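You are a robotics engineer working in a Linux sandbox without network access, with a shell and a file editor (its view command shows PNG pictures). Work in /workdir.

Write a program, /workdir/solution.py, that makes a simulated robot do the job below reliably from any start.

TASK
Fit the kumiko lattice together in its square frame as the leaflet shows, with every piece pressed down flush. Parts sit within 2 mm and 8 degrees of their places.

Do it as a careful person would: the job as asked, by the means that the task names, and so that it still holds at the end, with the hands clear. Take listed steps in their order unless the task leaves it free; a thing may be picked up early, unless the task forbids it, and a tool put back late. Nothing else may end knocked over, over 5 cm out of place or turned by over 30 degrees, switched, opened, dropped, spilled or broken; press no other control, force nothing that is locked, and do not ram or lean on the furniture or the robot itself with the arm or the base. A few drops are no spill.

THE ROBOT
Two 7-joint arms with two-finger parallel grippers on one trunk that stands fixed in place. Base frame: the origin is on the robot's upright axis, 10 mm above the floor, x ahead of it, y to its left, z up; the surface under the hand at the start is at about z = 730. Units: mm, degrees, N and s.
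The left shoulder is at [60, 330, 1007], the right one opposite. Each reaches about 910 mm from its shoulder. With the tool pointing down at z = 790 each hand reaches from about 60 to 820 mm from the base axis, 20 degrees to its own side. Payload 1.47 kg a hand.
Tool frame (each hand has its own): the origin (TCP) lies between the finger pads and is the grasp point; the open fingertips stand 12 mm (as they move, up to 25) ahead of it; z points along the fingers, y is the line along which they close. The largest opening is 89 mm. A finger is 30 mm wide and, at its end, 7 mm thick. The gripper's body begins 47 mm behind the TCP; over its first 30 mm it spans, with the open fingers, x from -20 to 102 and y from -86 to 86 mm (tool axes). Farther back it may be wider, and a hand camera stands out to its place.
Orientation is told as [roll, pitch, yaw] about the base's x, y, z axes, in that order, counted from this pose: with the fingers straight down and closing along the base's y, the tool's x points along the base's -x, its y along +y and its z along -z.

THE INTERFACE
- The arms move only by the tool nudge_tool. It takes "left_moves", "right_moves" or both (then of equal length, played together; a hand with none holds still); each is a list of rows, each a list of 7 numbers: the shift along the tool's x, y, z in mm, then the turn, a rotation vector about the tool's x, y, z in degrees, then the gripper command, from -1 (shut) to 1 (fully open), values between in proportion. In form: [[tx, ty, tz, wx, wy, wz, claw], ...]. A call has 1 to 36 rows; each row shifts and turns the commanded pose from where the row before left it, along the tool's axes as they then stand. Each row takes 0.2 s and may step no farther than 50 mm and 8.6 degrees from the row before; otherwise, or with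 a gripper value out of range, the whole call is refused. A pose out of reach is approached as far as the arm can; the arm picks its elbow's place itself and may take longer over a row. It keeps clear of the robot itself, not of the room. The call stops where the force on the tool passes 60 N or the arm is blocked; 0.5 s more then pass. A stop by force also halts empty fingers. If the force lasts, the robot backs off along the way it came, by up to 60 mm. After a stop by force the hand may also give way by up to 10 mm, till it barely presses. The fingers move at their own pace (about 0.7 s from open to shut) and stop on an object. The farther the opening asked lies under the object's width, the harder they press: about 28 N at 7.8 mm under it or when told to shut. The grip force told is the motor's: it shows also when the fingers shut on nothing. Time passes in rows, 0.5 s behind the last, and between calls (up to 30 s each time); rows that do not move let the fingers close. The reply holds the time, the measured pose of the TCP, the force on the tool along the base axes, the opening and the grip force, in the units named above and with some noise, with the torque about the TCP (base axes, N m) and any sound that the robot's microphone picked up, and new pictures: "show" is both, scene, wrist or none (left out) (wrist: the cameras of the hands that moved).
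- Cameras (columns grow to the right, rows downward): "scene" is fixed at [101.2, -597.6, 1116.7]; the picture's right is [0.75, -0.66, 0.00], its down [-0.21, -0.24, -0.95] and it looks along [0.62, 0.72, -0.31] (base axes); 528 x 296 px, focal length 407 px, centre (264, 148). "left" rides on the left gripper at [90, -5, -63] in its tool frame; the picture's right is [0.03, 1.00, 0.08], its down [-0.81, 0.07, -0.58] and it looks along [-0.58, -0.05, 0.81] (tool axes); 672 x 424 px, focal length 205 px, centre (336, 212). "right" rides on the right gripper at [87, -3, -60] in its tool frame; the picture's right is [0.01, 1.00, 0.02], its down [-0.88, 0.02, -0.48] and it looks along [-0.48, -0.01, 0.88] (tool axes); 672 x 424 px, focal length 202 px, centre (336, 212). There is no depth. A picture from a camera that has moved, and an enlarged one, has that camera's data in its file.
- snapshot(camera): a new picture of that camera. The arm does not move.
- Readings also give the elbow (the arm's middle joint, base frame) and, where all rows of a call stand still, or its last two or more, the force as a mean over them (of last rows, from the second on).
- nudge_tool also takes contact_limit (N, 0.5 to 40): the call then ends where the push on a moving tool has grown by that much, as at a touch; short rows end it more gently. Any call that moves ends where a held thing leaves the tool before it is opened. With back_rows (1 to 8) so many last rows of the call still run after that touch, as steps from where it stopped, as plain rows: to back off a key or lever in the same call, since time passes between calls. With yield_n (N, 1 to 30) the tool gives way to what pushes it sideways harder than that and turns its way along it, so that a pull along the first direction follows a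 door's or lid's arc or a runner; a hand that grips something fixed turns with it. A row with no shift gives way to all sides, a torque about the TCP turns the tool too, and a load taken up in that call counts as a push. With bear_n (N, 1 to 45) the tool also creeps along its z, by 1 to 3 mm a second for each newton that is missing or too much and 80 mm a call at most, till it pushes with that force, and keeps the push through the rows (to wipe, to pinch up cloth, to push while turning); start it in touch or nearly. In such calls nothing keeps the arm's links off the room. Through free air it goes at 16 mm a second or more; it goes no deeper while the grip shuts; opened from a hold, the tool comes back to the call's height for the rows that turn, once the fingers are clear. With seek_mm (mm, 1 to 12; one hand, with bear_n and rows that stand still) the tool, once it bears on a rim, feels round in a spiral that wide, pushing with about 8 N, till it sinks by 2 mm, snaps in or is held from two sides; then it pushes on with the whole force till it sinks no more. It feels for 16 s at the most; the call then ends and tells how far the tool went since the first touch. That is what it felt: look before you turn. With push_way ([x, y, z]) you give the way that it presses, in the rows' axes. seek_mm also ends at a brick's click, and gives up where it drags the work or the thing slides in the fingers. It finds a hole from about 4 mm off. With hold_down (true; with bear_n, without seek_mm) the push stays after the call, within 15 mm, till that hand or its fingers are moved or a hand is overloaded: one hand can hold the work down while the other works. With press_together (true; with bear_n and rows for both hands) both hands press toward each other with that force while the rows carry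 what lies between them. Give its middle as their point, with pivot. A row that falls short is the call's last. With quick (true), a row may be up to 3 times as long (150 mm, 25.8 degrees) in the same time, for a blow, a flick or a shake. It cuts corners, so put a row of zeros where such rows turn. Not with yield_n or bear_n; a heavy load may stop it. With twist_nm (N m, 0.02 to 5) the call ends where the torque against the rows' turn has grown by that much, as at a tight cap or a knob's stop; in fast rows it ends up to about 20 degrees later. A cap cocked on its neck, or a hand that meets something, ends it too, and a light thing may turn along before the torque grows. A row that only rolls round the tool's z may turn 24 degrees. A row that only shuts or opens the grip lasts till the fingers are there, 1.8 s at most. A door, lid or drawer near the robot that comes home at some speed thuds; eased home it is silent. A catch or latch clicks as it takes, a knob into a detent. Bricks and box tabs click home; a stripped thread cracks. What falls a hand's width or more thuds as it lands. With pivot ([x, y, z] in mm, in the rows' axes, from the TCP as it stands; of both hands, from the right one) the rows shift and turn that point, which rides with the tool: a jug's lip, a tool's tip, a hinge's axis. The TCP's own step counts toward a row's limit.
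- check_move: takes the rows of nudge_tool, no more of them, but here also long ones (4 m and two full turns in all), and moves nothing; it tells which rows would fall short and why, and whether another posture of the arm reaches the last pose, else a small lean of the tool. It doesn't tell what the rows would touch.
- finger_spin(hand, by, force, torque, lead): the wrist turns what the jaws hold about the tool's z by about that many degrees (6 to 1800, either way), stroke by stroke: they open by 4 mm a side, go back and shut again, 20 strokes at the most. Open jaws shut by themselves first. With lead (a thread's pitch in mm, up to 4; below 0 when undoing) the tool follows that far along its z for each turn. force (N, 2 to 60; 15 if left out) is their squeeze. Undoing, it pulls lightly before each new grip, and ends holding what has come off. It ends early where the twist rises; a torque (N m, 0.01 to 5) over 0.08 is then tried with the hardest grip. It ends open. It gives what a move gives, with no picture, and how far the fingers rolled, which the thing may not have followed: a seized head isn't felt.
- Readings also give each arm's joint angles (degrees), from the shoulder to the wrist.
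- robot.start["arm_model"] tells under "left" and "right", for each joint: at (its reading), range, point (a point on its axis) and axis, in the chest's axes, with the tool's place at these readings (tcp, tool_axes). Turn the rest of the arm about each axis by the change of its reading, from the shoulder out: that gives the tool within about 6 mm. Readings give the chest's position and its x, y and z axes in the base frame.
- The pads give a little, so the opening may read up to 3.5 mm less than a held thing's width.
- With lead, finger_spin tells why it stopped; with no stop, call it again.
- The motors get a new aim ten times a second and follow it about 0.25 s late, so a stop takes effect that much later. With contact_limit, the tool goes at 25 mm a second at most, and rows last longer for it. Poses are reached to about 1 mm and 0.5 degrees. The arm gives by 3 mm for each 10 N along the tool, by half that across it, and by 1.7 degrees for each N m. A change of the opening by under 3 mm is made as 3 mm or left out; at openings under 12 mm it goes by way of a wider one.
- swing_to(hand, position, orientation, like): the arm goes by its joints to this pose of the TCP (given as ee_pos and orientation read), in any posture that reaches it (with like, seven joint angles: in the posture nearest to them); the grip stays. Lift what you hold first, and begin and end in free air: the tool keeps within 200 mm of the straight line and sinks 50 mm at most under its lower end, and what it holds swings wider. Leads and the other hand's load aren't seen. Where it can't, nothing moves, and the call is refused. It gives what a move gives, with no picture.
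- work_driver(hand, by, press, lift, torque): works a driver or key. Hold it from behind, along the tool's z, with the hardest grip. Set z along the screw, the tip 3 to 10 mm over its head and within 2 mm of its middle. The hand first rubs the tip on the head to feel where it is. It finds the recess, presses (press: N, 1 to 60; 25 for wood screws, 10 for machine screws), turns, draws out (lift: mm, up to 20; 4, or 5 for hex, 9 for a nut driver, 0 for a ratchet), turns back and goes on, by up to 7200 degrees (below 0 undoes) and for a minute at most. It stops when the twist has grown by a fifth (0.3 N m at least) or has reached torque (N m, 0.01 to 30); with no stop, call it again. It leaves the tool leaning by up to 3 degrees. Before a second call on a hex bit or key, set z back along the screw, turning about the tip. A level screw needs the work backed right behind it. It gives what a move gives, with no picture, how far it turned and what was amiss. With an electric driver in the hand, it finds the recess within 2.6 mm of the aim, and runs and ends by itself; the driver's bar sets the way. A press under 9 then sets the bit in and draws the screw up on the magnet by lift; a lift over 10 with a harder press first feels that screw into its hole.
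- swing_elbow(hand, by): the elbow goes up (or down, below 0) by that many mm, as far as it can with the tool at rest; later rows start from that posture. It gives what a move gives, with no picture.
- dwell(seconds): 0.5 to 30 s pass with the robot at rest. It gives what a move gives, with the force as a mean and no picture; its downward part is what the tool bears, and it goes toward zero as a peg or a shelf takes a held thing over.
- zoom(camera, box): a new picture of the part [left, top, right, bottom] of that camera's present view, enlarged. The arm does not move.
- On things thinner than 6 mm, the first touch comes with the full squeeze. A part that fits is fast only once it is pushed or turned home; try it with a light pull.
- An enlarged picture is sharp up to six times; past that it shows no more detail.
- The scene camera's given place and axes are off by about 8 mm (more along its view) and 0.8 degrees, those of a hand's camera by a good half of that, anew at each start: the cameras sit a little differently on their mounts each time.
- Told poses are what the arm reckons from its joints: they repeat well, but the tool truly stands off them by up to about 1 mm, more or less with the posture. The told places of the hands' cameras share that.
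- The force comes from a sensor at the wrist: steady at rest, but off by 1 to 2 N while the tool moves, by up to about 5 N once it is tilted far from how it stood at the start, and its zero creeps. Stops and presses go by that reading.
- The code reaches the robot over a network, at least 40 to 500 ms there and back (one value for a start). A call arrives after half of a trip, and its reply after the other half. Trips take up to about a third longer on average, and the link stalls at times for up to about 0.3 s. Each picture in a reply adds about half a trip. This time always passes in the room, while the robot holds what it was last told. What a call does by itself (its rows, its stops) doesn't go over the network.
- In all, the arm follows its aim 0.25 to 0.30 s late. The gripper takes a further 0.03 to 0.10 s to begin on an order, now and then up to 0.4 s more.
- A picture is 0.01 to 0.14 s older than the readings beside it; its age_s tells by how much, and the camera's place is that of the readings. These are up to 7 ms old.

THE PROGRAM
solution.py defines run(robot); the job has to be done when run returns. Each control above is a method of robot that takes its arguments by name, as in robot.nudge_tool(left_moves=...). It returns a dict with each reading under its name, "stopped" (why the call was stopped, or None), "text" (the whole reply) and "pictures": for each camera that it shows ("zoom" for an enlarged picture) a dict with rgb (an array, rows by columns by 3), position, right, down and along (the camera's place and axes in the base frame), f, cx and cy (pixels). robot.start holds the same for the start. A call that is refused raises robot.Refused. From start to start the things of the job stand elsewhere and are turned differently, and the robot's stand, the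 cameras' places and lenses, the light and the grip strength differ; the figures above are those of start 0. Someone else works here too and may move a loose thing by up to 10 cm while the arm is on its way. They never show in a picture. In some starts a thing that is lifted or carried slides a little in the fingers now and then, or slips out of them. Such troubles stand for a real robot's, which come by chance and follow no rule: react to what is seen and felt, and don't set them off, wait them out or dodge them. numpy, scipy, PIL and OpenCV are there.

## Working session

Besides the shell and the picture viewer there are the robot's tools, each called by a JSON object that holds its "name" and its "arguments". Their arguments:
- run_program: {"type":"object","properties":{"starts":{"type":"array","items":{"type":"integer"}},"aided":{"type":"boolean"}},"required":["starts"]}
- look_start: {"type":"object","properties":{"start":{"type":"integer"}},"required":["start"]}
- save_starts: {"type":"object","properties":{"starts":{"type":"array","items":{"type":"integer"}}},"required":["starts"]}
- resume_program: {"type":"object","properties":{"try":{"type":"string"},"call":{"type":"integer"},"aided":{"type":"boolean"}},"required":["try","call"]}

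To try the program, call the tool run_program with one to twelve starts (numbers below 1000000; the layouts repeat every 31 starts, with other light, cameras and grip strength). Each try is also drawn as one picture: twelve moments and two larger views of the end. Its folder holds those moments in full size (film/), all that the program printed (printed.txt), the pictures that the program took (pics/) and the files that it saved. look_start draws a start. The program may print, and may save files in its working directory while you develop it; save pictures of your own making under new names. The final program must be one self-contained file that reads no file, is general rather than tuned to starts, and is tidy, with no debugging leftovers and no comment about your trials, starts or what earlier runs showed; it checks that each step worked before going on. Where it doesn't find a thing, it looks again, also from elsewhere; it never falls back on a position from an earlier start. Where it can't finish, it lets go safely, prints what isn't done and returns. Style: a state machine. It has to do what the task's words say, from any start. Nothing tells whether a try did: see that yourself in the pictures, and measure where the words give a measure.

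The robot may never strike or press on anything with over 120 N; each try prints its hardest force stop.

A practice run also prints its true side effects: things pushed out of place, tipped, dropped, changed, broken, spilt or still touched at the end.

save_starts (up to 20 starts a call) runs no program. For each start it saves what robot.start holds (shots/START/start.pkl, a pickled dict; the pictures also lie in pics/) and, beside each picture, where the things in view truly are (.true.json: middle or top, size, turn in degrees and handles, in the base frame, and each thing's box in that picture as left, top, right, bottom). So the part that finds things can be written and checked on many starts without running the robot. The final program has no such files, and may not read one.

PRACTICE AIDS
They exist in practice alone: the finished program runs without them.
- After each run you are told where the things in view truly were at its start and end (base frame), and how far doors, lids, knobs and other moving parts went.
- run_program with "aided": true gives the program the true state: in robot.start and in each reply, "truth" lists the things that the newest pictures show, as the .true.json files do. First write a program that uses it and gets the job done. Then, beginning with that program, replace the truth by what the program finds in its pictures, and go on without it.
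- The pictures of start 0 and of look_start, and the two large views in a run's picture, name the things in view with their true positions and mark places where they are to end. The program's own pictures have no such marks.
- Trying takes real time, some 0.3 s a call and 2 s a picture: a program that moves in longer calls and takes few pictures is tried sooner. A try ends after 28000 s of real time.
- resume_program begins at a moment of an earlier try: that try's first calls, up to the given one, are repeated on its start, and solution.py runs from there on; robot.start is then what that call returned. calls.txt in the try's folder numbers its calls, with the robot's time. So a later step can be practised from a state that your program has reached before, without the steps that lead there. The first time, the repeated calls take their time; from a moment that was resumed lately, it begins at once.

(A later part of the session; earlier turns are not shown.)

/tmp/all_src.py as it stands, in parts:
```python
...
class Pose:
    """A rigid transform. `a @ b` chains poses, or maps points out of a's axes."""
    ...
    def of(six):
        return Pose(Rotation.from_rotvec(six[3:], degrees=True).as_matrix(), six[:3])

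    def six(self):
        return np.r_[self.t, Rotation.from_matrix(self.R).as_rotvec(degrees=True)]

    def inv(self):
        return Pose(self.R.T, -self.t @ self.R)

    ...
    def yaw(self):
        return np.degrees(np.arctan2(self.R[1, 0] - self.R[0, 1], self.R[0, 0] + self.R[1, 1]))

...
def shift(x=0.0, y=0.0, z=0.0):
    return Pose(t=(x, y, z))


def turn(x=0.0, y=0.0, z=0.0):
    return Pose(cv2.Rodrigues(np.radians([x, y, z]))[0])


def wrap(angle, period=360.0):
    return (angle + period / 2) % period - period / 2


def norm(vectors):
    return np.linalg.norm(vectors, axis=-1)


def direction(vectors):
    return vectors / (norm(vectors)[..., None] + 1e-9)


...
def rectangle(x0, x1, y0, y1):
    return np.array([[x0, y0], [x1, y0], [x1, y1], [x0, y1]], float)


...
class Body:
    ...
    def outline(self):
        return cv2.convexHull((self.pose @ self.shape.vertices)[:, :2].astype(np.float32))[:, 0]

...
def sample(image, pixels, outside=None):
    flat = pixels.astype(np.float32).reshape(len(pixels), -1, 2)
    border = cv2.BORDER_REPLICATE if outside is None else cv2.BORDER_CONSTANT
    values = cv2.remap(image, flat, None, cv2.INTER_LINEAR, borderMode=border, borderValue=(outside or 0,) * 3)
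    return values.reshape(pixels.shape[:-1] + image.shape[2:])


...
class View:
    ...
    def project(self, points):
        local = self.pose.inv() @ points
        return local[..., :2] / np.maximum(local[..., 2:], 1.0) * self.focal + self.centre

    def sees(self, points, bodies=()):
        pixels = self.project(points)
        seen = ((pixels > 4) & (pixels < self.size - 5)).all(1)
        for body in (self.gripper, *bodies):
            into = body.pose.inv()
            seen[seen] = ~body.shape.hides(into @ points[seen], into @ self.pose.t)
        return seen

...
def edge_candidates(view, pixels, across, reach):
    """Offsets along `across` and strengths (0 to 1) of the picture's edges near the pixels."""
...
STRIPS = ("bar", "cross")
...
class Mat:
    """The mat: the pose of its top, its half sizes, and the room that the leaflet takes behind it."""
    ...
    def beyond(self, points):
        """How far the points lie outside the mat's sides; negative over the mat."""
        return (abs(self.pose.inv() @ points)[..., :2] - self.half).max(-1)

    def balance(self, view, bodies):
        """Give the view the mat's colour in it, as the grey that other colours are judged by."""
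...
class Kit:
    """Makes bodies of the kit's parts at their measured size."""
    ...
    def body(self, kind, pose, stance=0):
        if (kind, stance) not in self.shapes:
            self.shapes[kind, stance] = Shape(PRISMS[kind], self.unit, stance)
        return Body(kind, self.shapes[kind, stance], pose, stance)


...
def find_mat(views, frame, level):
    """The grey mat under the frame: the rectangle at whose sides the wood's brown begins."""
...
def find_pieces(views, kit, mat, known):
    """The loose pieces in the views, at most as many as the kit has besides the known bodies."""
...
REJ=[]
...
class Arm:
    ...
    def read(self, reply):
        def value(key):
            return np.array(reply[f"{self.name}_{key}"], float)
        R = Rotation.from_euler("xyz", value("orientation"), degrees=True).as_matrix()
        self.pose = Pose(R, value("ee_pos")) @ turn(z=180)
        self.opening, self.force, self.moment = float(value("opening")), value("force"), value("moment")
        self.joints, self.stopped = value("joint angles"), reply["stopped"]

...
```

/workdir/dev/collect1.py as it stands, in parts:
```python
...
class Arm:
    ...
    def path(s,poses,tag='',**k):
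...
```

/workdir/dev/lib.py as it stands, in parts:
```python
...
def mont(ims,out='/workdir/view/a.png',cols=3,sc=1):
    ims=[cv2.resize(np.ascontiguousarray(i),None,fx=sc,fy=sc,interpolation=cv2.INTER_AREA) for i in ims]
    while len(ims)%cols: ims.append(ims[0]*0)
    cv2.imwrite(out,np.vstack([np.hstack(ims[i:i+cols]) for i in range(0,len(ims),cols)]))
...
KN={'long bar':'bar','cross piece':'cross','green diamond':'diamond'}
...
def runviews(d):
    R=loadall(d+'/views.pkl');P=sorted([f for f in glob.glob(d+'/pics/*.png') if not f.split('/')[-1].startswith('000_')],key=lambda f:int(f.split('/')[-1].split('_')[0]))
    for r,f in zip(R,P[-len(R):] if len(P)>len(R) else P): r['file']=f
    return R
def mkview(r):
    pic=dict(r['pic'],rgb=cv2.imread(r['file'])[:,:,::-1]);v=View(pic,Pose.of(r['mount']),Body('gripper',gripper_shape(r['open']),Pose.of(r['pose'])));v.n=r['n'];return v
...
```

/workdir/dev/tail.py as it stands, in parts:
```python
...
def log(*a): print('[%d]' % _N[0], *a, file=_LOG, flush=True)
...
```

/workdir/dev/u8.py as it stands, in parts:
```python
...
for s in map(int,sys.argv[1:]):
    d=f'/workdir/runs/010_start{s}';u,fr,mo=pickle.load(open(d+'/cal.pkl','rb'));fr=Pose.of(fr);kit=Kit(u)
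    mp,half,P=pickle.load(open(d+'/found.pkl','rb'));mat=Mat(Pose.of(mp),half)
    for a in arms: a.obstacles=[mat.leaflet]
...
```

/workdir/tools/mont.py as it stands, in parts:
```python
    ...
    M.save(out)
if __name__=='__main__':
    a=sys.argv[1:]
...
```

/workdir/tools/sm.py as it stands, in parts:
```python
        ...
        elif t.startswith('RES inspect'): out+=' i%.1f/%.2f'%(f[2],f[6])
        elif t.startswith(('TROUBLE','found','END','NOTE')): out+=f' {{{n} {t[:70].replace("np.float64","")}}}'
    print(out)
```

View /workdir/runs/014_start156/film.png

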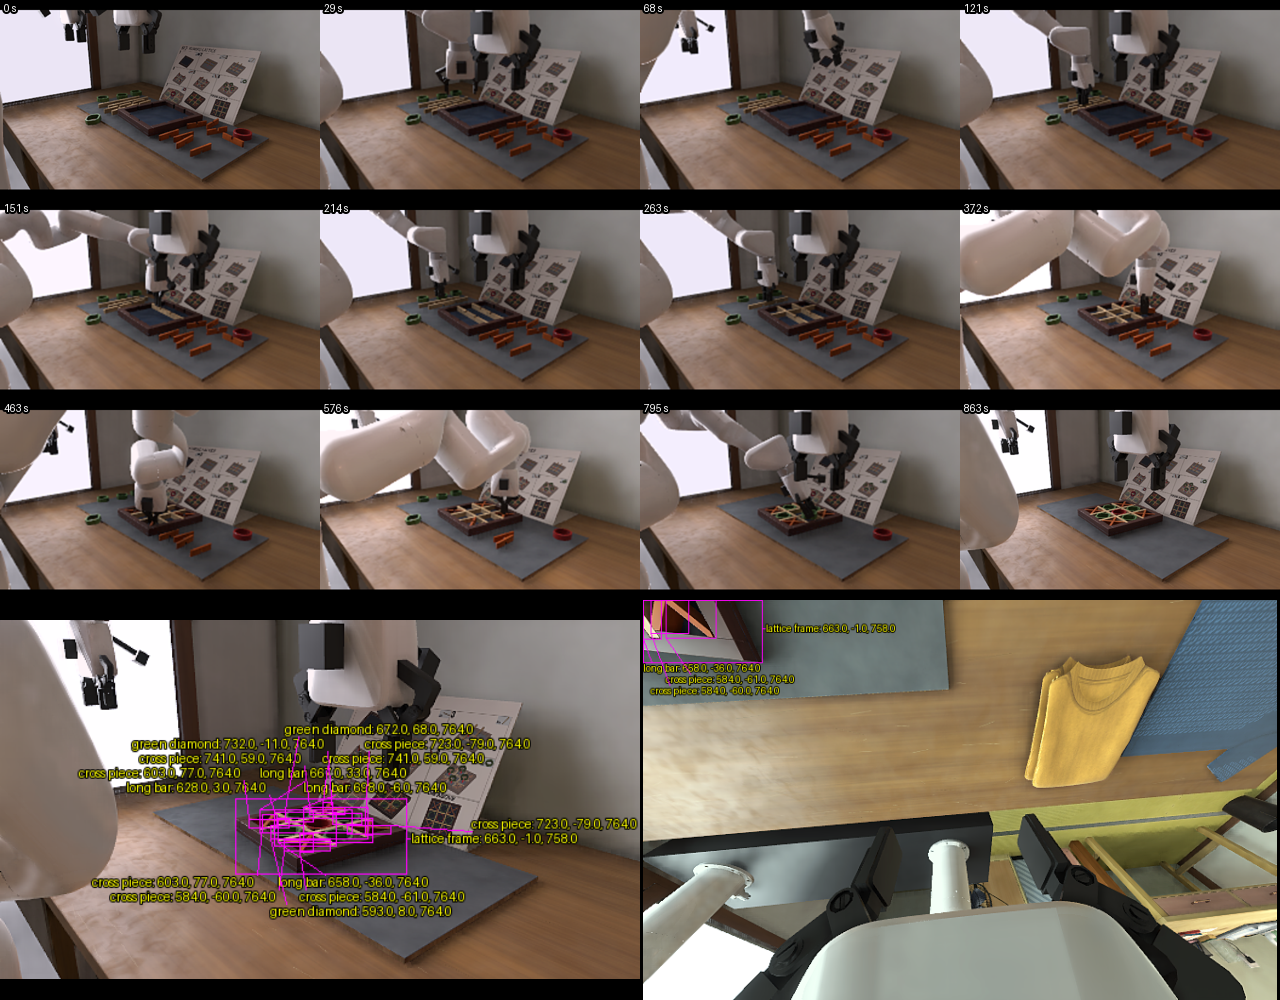

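```bash
cd /workdir && ls shots | tr '\n' ' '; ls dev; cat dev/w1.py; ls shots/0 shots/0/pics 2>/dev/null; head -c 1200 shots/0/pics/*scene.true.json
```

```text
0 1 10 11 2 3 31 34 4 41 5 6 62 65 7 72 8 9 base0.py
base1.py
cal.pkl
cal2.pkl
collect1.py
fit0.py
lib.py
t1.py
t2.py
t3.py
t4.py
t5.py
tail.py
u1.py
u2.py
u3.py
u4.py
u5.py
u6.py
u7.py
u8.py
v.py
w1.py
w2.py
x1.pkl
from lib import *
for run in sys.argv[1:]:
  d='/workdir/runs/'+run;R={r['n']:r for r in runviews(d)};F=loadall(d+'/fits.pkl');print(run)
  for f in F:
    if f['who']!='line_up': continue
    k=Kit(f['unit']);mk=lambda L:[k.body(x[0],Pose.of(x[2]),x[1]) for x in L];V=[mkview(R[n]) for n in f['views']];o=''
    ax=Pose.of(f['axes'])
    for sp in [(1.5,.5,1,.5,.6,.4),(5,.5,6,.5,3,.4)]:
        B=mk(f['before']);p0=B[0].pose;m=fit(V,B,mk(f['others']),sp,axes=ax)
        o+=' %s %.2f |'%(str((ax.inv()@B[0].pose@p0.inv()@ax).six()[[0,2,4]].round(1)),m.support)
    print(f['n'],B[0].kind,o)
shots/0:
pics
start.pkl

shots/0/pics:
000_left.json
000_left.png
000_left.true.json
000_right.json
000_right.png
000_right.true.json
000_scene.json
000_scene.png
000_scene.true.json
{"time_s": 0.0, "things": [{"name": "lattice frame", "centre": [692.0, 75.0, 755.0], "size": [246.0, 246.0, 31.0], "yaw": -90.0, "tilt": 0, "foot_top_z": [739.0, 770.0], "box": [198, 150, 344, 216]}, {"name": "long bar", "centre": [692.0, 227.0, 749.0], "size": [219.0, 10.0, 19.0], "yaw": 0.0, "tilt": 0, "foot_top_z": [739.0, 758.0], "box": [196, 152, 263, 178]}, {"name": "long bar", "centre": [702.0, 268.0, 749.0], "size": [219.0, 10.0, 19.0], "yaw": 1.0, "tilt": 0, "foot_top_z": [739.0, 758.0], "box": [191, 148, 258, 173]}, {"name": "long bar", "centre": [676.0, 297.0, 749.0], "size": [219.0, 10.0, 19.0], "yaw": 6.0, "tilt": 180, "foot_top_z":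 [739.0, 758.0], "box": [179, 147, 243, 173]}, {"name": "long bar", "centre": [678.0, 347.0, 749.0], "size": [219.0, 10.0, 19.0], "yaw": 0.0, "tilt": 180, "foot_top_z": [739.0, 758.0], "box": [168, 143, 236, 167]}, {"name": "cross piece", "centre": [724.0, -92.0, 749.0], "size": [86.0, 7.0, 19.0], "yaw": 3.0, "tilt": 0, "foot_top_z": [739.0, 758.0], "box": [319, 189, 345, 208]}, {"name": "cross piece", "centre": [747.0, -117.0, 749.0], "size": [86.0, 7.0, 19.0], "yaw": 0.0, "tilt": 0, "foot_top_z": [739.0, 758.0], "box": [335, 189, 361, 208]
```

{"name": "save_starts", "arguments": {"starts": [186,187,188,189,190,191,192,193,194,195,196,197,217,218,219,220,221,222,223,224]}}

```text
shots/186: start.pkl, pics/000_scene.true.json, pics/000_right.true.json, pics/000_left.true.json
shots/187: start.pkl, pics/000_scene.true.json, pics/000_right.true.json, pics/000_left.true.json
shots/188: start.pkl, pics/000_scene.true.json, pics/000_right.true.json, pics/000_left.true.json
shots/189: start.pkl, pics/000_scene.true.json, pics/000_right.true.json, pics/000_left.true.json
shots/190: start.pkl, pics/000_scene.true.json, pics/000_right.true.json, pics/000_left.true.json
shots/191: start.pkl, pics/000_scene.true.json, pics/000_right.true.json, pics/000_left.true.json
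shots/192: start.pkl, pics/000_scene.true.json, pics/000_right.true.json, pics/000_left.true.json
shots/193: start.pkl, pics/000_scene.true.json, pics/000_right.true.json, pics/000_left.true.json
shots/194: start.pkl, pics/000_scene.true.json, pics/000_right.true.json, pics/000_left.true.json
shots/195: start.pkl, pics/000_scene.true.json, pics/000_right.true.json, pics/000_left.true.json
shots/196: start.pkl, pics/000_scene.true.json, pics/000_right.true.json, pics/000_left.true.json
shots/197: start.pkl, pics/000_scene.true.json, pics/000_right.true.json, pics/000_left.true.json
shots/217: start.pkl, pics/000_scene.true.json, pics/000_right.true.json, pics/000_left.true.json
shots/218: start.pkl, pics/000_scene.true.json, pics/000_right.true.json, pics/000_left.true.json
shots/219: start.pkl, pics/000_scene.true.json, pics/000_right.true.json, pics/000_left.true.json
shots/220: start.pkl, pics/000_scene.true.json, pics/000_right.true.json, pics/000_left.true.json
shots/221: start.pkl, pics/000_scene.true.json, pics/000_right.true.json, pics/000_left.true.json
shots/222: start.pkl, pics/000_scene.true.json, pics/000_right.true.json, pics/000_left.true.json
shots/223: start.pkl, pics/000_scene.true.json, pics/000_right.true.json, pics/000_left.true.json
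shots/224: start.pkl, pics/000_scene.true.json, pics/000_right.true.json, pics/000_left.true.json
```

{"name": "save_starts", "arguments": {"starts": [225,226,227,228,248,249,250,251,252,253,254,255,256,257,258,259,160,162,165,166]}}

```text
shots/225: start.pkl, pics/000_scene.true.json, pics/000_right.true.json, pics/000_left.true.json
shots/226: start.pkl, pics/000_scene.true.json, pics/000_right.true.json, pics/000_left.true.json
shots/227: start.pkl, pics/000_scene.true.json, pics/000_right.true.json, pics/000_left.true.json
shots/228: start.pkl, pics/000_scene.true.json, pics/000_right.true.json, pics/000_left.true.json
shots/248: start.pkl, pics/000_scene.true.json, pics/000_right.true.json, pics/000_left.true.json
shots/249: start.pkl, pics/000_scene.true.json, pics/000_right.true.json, pics/000_left.true.json
shots/250: start.pkl, pics/000_scene.true.json, pics/000_right.true.json, pics/000_left.true.json
shots/251: start.pkl, pics/000_scene.true.json, pics/000_right.true.json, pics/000_left.true.json
shots/252: start.pkl, pics/000_scene.true.json, pics/000_right.true.json, pics/000_left.true.json
shots/253: start.pkl, pics/000_scene.true.json, pics/000_right.true.json, pics/000_left.true.json
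shots/254: start.pkl, pics/000_scene.true.json, pics/000_right.true.json, pics/000_left.true.json
shots/255: start.pkl, pics/000_scene.true.json, pics/000_right.true.json, pics/000_left.true.json
shots/256: start.pkl, pics/000_scene.true.json, pics/000_right.true.json, pics/000_left.true.json
shots/257: start.pkl, pics/000_scene.true.json, pics/000_right.true.json, pics/000_left.true.json
shots/258: start.pkl, pics/000_scene.true.json, pics/000_right.true.json, pics/000_left.true.json
shots/259: start.pkl, pics/000_scene.true.json, pics/000_right.true.json, pics/000_left.true.json
shots/160: start.pkl, pics/000_scene.true.json, pics/000_right.true.json, pics/000_left.true.json
shots/162: start.pkl, pics/000_scene.true.json, pics/000_right.true.json, pics/000_left.true.json
shots/165: start.pkl, pics/000_scene.true.json, pics/000_right.true.json, pics/000_left.true.json
shots/166: start.pkl, pics/000_scene.true.json, pics/000_right.true.json, pics/000_left.true.json
```

```bash
cd /workdir && cat > dev/lay.py <<'EOF'
# offline layouts from the saved truths (first 16 things) + mat from the survey dataset
from lib import *
def layout(s,rng=None):
    T={}
    for c in ('scene','left','right'):
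        for x in json.load(open(f'/workdir/shots/{s}/pics/000_{c}.true.json'))['things']: T[tuple(x['centre'])]=x
    T=list(T.values());F=[x for x in T if 'frame' in x['name']][0];u=F['size'][0]/206;kit=Kit(u)
    level=F['foot_top_z'][0]
    fr=kit.body('frame',shift(*F['centre'][:2],level+18*u)@turn(z=wrap(F['yaw'],90)))
    d=f'/workdir/runs/010_start{124+s%31}';u0,f0,_=pickle.load(open(d+'/cal.pkl','rb'));mp,half,P=pickle.load(open(d+'/found.pkl','rb'))
    mp=np.array(mp);mp[2]=level;mp[:2]+=fr.pose.t[:2]-f0[:2];mat=Mat(Pose.of(mp),half);loose=[]
    for x in T:
        k=KN.get(x['name'],'ring' if 'ring' in x['name'] else None)
        if k:
            st=180 if x['tilt']>135 and k in STRIPS else 90 if 45<x['tilt']<135 else 0
            z=level+8*u if abs(x['foot_top_z'][0]-level)<2 else x['centre'][2]
            loose.append(kit.body(k,shift(*x['centre'][:2],z)@turn(z=x['yaw']),st));loose[-1].tilt=x['tilt']
    return kit,mat,fr,loose
def top(bodies,mat=None,label='',sc=.55,extra=()):
    im=np.full((int(480*sc),int(1100*sc),3),255,np.uint8);P=lambda p:((np.c_[550-p[:,1],900-p[:,0]])*sc*16).astype(np.int32)
    if mat: cv2.polylines(im,[P(mat.pose@np.c_[rectangle(-mat.half[0],mat.half[0],-mat.half[1],mat.half[1]),np.zeros(4)])],True,(150,150,150),1,cv2.LINE_AA,4)
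    for b in bodies: cv2.fillConvexPoly(im,P(b.outline()),{'frame':(90,90,120),'diamond':(0,160,0),'ring':(0,0,200)}.get(b.kind,{0:(0,140,255),180:(200,80,0),90:(255,0,255)}[b.stance]),cv2.LINE_AA,4)
    cv2.putText(im,label,(5,18),0,.6,(0,0,0),1);return im
if __name__=='__main__':
    ims=[]
    for s in map(int,sys.argv[1:]):
        kit,mat,fr,loose=layout(s);ims.append(top([fr]+loose,mat,f'{s} n={len(loose)} u={kit.unit:.2f}',.36))
        print(s,[(b.kind,b.tilt) for b in loose if 2<b.tilt<178],end=' ')
    mont(ims,cols=4)
EOF
cd dev && python lay.py 186 217 248 0 187 218 249 1 188 219 250 2 189 220 251 3 191 222 253 160 193 224 255 162 196 227 258 165 197 228 259 166
```

```text
186 [('diamond', 11)] 217 [('diamond', 11)] 248 [('diamond', 11)] 0 [('diamond', 11)] 187 [('diamond', 10)] 218 [('diamond', 10)] 249 [('diamond', 10)] 1 [('diamond', 10)] 188 [] 219 [] 250 [] 2 [] 189 [('cross', 12)] 220 [('cross', 12)] 251 [('cross', 12)] 3 [('cross', 12)] 191 [('diamond', 15)] 222 [('diamond', 15)] 253 [('diamond', 15)] 160 [('diamond', 15)] 193 [('diamond', 12)] 224 [('diamond', 12)] 255 [('diamond', 12)] 162 [('diamond', 12)] 196 [('diamond', 12)] 227 [('diamond', 12)] 258 [('diamond', 12)] 165 [('diamond', 12)] 197 [] 228 [] 259 [] 166 [] 
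```

View /workdir/view/a.png

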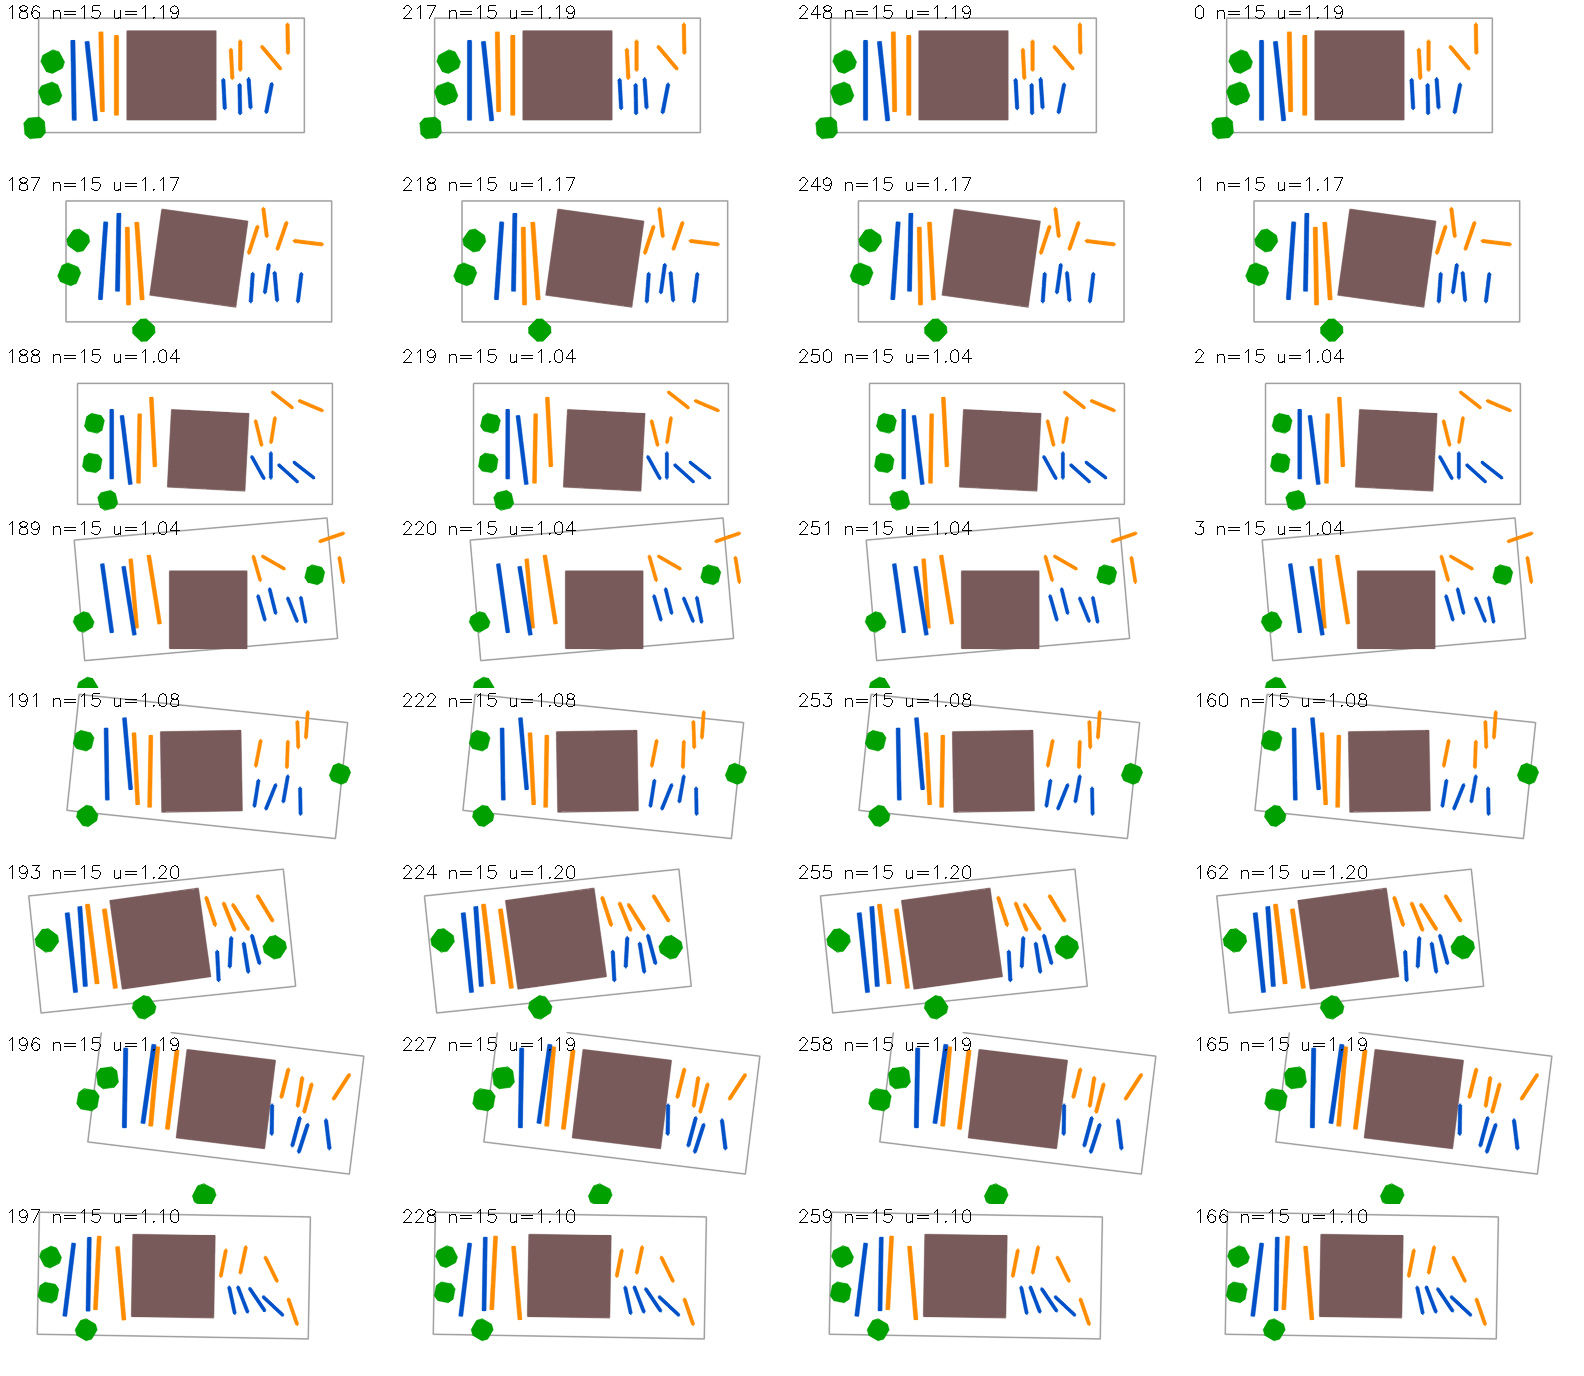

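```bash
cd /workdir/dev && cat > /tmp/j.py <<'EOF'
import sys;sys.path.insert(0,'/workdir/dev')
from lay import *
import re
for s in range(155,167):
    kit,mat,fr,loose=layout(186+s%31);o=[]
    for l in open(f'/workdir/runs/014_start{s}/log.txt'):
        if '] cal ' in l: c=[float(x) for x in re.findall(r'-?\d+\.?\d*(?:e[-+]?\d+)?',l.split('cal')[1])];o.append('F%.1f/%.1f'%(norm(np.array(c[1:3])-fr.pose.t[:2]),c[6]-fr.pose.yaw()))
        if '] plan' in l:
            p=np.array([float(x) for x in re.findall(r'-?\d+\.?\d*(?:e[-+]?\d+)?',l.split(' at ')[1])])
            o.append('%.0f'%min(norm(b.pose.t[:2]-p[:2]) for b in loose))
    print(s,' '.join(o))
EOF
python /tmp/j.py
```

```text
155 F4.3/-0.6 8
156 F0.4/0.2 0 1 0 1 1 0 0 0 0 1 0 1 1 1 1 91 58
157 F0.8/0.4 0 0 1 0 0 1 1 1 1 1 1 1 1 1 1 81 111
158 F1.0/0.5 1 0 1 1 0 1 1 0 0 1 1 0 1 1 1 199 59
159 F0.8/0.3 0 1 1 0 1 1 0 1 1 1 0 1 0 0 0 0 141 125
160 F0.3/-0.3 1 0 0 0 0 0
161 F0.2/-0.2 0 0 1 0 1 1 1 1 0 0 1 1 1 1
162 F1.1/-0.2 1 2
163 F0.7/0.3 0 0 0 0 1 0 0 1 0 0 0 0 0 0 1 0 1 1
164 F0.4/0.3 1 1 2 1 1 1 0 0 1 0 0 0 0 1 1 1 109 72
165 F0.5/0.2 1 1 1 1 1 0 1 0 1 0 0
166 F0.7/-0.4 0 0 0 0 0 1 0 0 0 0 0
```

```bash
cd /workdir/dev && cat u7.py; grep -h "found" ../runs/014_*/log.txt | sed 's/np.float64//g' | cut -c1-170; grep -h "left the" ../runs/014_start161/log.txt | cut -c1-400 | tail -2
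```

```text
from lib import *
for s in range(124,136):
    d=f'/workdir/runs/010_start{s}';u,fr,mo=pickle.load(open(d+'/cal.pkl','rb'));fr=Pose.of(fr)
    mp,half,_=pickle.load(open(d+'/found.pkl','rb'));mp=Pose.of(mp)
    R=[r for r in runviews(d) if r['zoom']];V=[mkview(R[i]) for i in (0,5,2,7)]
    G=Grid((10,-180),(200,180),2).at_height(0);best=(-9,)
    for v in V[:2]: v.g=np.log(v.image.mean(2)+.01);v.g=cv2.GaussianBlur(v.g,(0,0),2)
    for dx in range(-24,25,3):
        for a in range(10,41,2):
            P=mp@shift(half[0]+dx,0,-9)@turn(y=a-90)
            A,B=[sample(v.g,v.project(P@G),np.nan) for v in V[:2]];k=np.isfinite(A+B)
            c=np.corrcoef(A[k],B[k])[0,1]
            if c>best[0]: best=(c,dx,a,P)
    P=best[3];res=[]
    for w in range(195,235,4):
        b=Body('l',Shape([(rectangle(0,300,-w,w),-2,0)]),P);m=fit(V,[b],[],(4,10,2,.5,1,.5),slop=.8);res.append((m.support,w,(mp.inv()@b.pose)))
    r=max(res,key=lambda r:r[0]);print(s,'%.2f'%best[0],best[1:3],'%.2f'%r[0],r[1],r[2].t-(half[0],0,0),'%.1f %.1f'%(90-r[2].tilt(),r[2].yaw()),half)
[39] found 17 [('d', 0, (0.37)), ('b', 0, (0.36)), ('b', 0, (0.32))] [('c', 180, (0.32)), ('b', 90, (0.32))]
[70] found 17 [('b', 180, (0.34)), ('b', 0, (0.33)), ('d', 0, (0.32))] [('c', 180, (0.32)), ('b', 90, (0.32))]
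[39] found 17 [('c', 0, (0.61)), ('c', 180, (0.6)), ('c', 0, (0.59))] [('b', 180, (0.38)), ('b', 180, (0.38))]
[39] found 17 [('d', 0, (0.6)), ('c', 180, (0.6)), ('c', 180, (0.59))] [('b', 90, (0.41)), ('c', 180, (0.36))]
[40] found 17 [('c', 0, (0.64)), ('c', 0, (0.61)), ('c', 180, (0.61))] [('b', 90, (0.53)), ('b', 90, (0.51))]
[39] found 17 [('d', 0, (0.6)), ('c', 180, (0.59)), ('d', 0, (0.56))] [('b', 180, (0.43)), ('b', 180, (0.4))]
[41] found 17 [('c', 0, (0.58)), ('c', 180, (0.58)), ('c', 180, (0.52))] [('c', 90, (0.18)), ('c', 90, (0.14))]
[98] found 16 [('c', 0, (0.6)), ('c', 180, (0.58)), ('c', 180, (0.55))] [('c', 90, (0.18)), ('c', 90, (0.14))]
[40] found 17 [('c', 180, (0.64)), ('c', 0, (0.61)), ('c', 180, (0.55))] [('b', 180, (0.48)), ('b', 90, (0.47))]
[401] found 3 [('d', 0, (0.77)), ('r', 0, (0.71)), ('d', 0, (0.65))] [('b', 180, (0.48)), ('b', 90, (0.47))]
[40] found 17 [('c', 180, (0.57)), ('d', 0, (0.55)), ('d', 0, (0.53))] [('b', 180, (0.47)), ('b', 180, (0.43))]
[127] found 16 [('d', 0, (0.55)), ('d', 0, (0.54)), ('b', 180, (0.45))] [('b', 180, (0.47)), ('b', 180, (0.43))]
[40] found 17 [('c', 0, (0.65)), ('c', 0, (0.64)), ('c', 180, (0.59))] [('c', 180, (0.48)), ('c', 180, (0.45))]
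[393] found 4 [('r', 0, (0.76)), ('d', 0, (0.75)), ('d', 0, (0.71))] [('c', 180, (0.48)), ('c', 180, (0.45))]
[39] found 17 [('c', 0, (0.53)), ('d', 0, (0.53)), ('c', 180, (0.51))] [('b', 180, (0.46)), ('b', 180, (0.44))]
[39] found 17 [('c', 180, (0.6)), ('c', 180, (0.59)), ('c', 180, (0.58))] [('b', 0, (0.33)), ('b', 180, (0.3))]
[39] found 17 [('d', 0, (0.61)), ('c', 180, (0.59)), ('b', 180, (0.58))] [('b', 180, (0.31)), ('b', 180, (0.28))]
[239] found 11 [('c', 90, (0.61)), ('c', 180, (0.59)), ('d', 0, (0.58))] [('b', 180, (0.31)), ('b', 180, (0.28))]
[381]   . l nudge 2  t 817.5 [589.2, 0.7, 817.4] [0.0, -0.4, -135.9] F [-0.1, -0.4, -0.1] M [0.04, -0.02, -0.01] op 42.0 g 0.0 q [7, 44, 34, 86, -26, 58, 91] S 2 (left hand): the held thing left the tool;  
[381] TROUBLE stopped in row 2 (left hand): the held thing left the tool; the commanded pose is now the measured one
```

```bash
cd /workdir/dev && cat > y1.py <<'EOF'
# survey dataset from the 014 runs: all rated candidates with features
from lay import *
import re
def nums(t): return [float(x) for x in re.findall(r'-?\d+\.?\d*(?:e[-+]?\d+)?',t)]
def survey_of(d,k=0):
    L=open(d+'/log.txt').read().split('\n');c=nums([l for l in L if '] cal ' in l][-1].split('cal')[1]);kit=Kit(c[0]/206);fr=kit.body('frame',Pose.of(np.array(c[1:7])))
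    ns=[int(l[1:].split(']')[0]) for l in L if '] found' in l];R=runviews(d)
    V0=[mkview(r) for r in [r for r in R if r['n']<=ns[0]][-8:]];mat=find_mat(V0,fr,fr.pose.t[2]-18*kit.unit)
    V=[mkview(r) for r in [r for r in R if r['n']<=ns[k]][-8:]] if k else V0
    return kit,fr,mat,[mat.balance(v,[fr]) for v in V]
if __name__=='__main__':
  for s in map(int,sys.argv[1:]):
    d=f'/workdir/runs/014_start{s}';kit,fr,mat,V=survey_of(d);REJ.clear();t=time.time();P=find_pieces(V,kit,mat,[fr])
    pickle.dump((kit.unit,fr.pose.six(),mat.pose.six(),mat.half,[[(b.kind,b.stance,b.pose.six(),b.info) for b in X] for X in (P,REJ)]),open(d+'/sv.pkl','wb'))
    print(s,'%.0fs'%(time.time()-t),[(b.kind[0],b.stance,round(float(b.info),2),(mat.pose.inv()@b.pose.t).round().astype(int).tolist()[:2],int(mat.beyond(b.pose.t)),int(b.pose.yaw()-mat.pose.yaw())) for b in REJ[:3]])
EOF
(python y1.py 156 157 158 159 160 > /tmp/a.txt &  python y1.py 161 162 163 164 165 166 > /tmp/b.txt; wait); cat /tmp/a.txt /tmp/b.txt
```

```text
156 40s [('b', 180, 0.39, [185, -55], 15, -90), ('b', 180, 0.38, [184, -116], 14, -90), ('b', 180, 0.35, [185, 89], 15, -90)]
157 35s [('b', 90, 0.41, [-247, -544], 190, -176), ('c', 180, 0.36, [-189, -537], 182, 3), ('b', 180, 0.34, [185, 102], 18, -89)]
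158 37s [('b', 90, 0.53, [-270, -531], 178, 0), ('b', 90, 0.52, [-270, -531], 178, 0), ('b', 180, 0.47, [-268, -528], 175, 1)]
159 42s [('b', 180, 0.45, [170, -97], 3, 90), ('b', 180, 0.43, [170, -39], 3, 90), ('b', 180, 0.4, [172, -39], 5, 90)]
160 38s [('c', 90, 0.18, [118, -252], -42, -171), ('c', 90, 0.14, [-65, -278], -95, -173), ('c', 90, 0.07, [-58, -158], -102, 177)]
161 39s [('b', 180, 0.51, [170, -41], 6, 90), ('b', 180, 0.48, [169, -103], 5, -90), ('b', 90, 0.47, [-272, -526], 152, 2)]
162 39s [('b', 180, 0.47, [-165, 213], 2, -90), ('b', 180, 0.43, [-165, 268], 2, -90), ('b', 90, 0.4, [-279, -526], 170, -179)]
163 36s [('c', 180, 0.48, [171, -272], 1, -89), ('c', 180, 0.45, [172, 75], 2, -90), ('c', 180, 0.44, [172, 98], 2, -90)]
164 40s [('b', 180, 0.46, [172, 24], 5, -89), ('b', 180, 0.44, [171, -58], 4, -89), ('b', 180, 0.42, [171, 95], 4, -89)]
165 38s [('b', 0, 0.33, [182, 84], 18, 90), ('b', 180, 0.3, [-168, 206], 4, 90), ('b', 180, 0.29, [-168, 265], 4, 90)]
166 40s [('b', 180, 0.31, [184, 40], 14, 89), ('b', 180, 0.28, [185, 95], 15, 89), ('b', 90, 0.23, [189, 98], 19, -90)]
```

```bash
cd /workdir/dev && cat > y2.py <<'EOF'
from y1 import *
def cross_edge(views, piece, others, xs):
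    points = piece.pose @ [(x, 0, piece.shape.high[2]) for x in xs]
    strengths = [0.0]
    for view in views:
        seen = points[view.sees(points, others)]
        if len(seen):
            pixels = view.project(seen)
            along = direction(view.project(seen + piece.pose.R[:, 0]) - pixels)
            strengths.extend(edge_candidates(view, pixels, along, 2)[1][:, 0])
    return np.mean(strengths)
def endcol(views,piece,others,s):
    L=piece.shape.high[0];pts=piece.pose@[(s*(L+d),0,piece.shape.high[2]) for d in (-9,-6,4,7)];o=[0]
    for v in views:
        if v.sees(pts,others).all():
            c=np.log(sample(v.image,v.project(pts))+.004);o.append(norm(c[:2].mean(0)-c[2:].mean(0)))
    return np.sort(o)[-2:].mean()
for s in range(156,167):
    d=f'/workdir/runs/014_start{s}';u,fr,mp,half,(P,RJ)=pickle.load(open(d+'/sv.pkl','rb'));kit=Kit(u);fr=kit.body('frame',Pose.of(fr))
    L=open(d+'/log.txt').read().split('\n');ns=[int(l[1:].split(']')[0]) for l in L if '] found' in l];V=[mkview(r) for r in [r for r in runviews(d) if r['n']<=ns[0]][-8:]]
    o=[]
    for X in (P,[r for r in RJ if r[3]>.3]):
        f=[]
        for k,st,p,r in X:
            if k not in STRIPS: continue
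            b=kit.body(k,Pose.of(p),st)
            vs=[v for v in V if v.sees(b.pose@b.shape.vertices,[fr]).mean()>.4];vs=sorted(vs,key=lambda v:-direction(v.pose.t-b.pose.t)[2])[:4]
            f.append((min(cross_edge(vs,b,[fr],[e*b.shape.high[0]]) for e in (1,-1)),min(endcol(vs,b,[fr],e) for e in (1,-1))))
        o.append(np.array(f+[(np.nan,np.nan)]))
    print(s,'true low',np.sort(o[0],0)[:3].T.ravel(),'false high',-np.sort(-o[1],0)[:3].T.ravel())
EOF
python y2.py
```

```text
156 true low [0.32 0.35 0.46 2.   2.07 2.09] false high [0.   0.   0.   0.11 0.09 0.03]
157 true low [0.34 0.4  0.43 2.08 2.19 2.25] false high [0.04 0.   0.   0.11 0.1  0.1 ]
158 true low [0.23 0.3  0.31 0.47 1.09 1.71] false high [0.   0.   0.   1.8  0.09 0.07]
159 true low [0.45 0.48 0.55 1.1  1.57 1.66] false high [0.   0.   0.   1.4  0.08 0.06]
160 true low [0.42 0.53 0.54 1.33 2.01 2.06] false high [nan nan]
161 true low [0.58 0.58 0.59 1.27 1.74 1.82] false high [0.04 0.   0.   0.14 0.13 0.12]
162 true low [0.52 0.56 0.57 1.73 1.76 1.86] false high [0.   0.   0.   0.22 0.15 0.13]
163 true low [0.39 0.55 0.56 0.98 1.45 1.49] false high [0.01 0.   0.   1.87 0.64 0.26]
164 true low [0.49 0.53 0.56 2.17 2.17 2.18] false high [0.25 0.11 0.   1.01 0.98 0.34]
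165 true low [0.53 0.54 0.55 1.53 1.64 1.66] false high [0.   0.    nan 1.88 0.03  nan]
166 true low [0.57 0.62 0.62 0.5  1.38 1.41] false high [0.    nan 0.05  nan]
```

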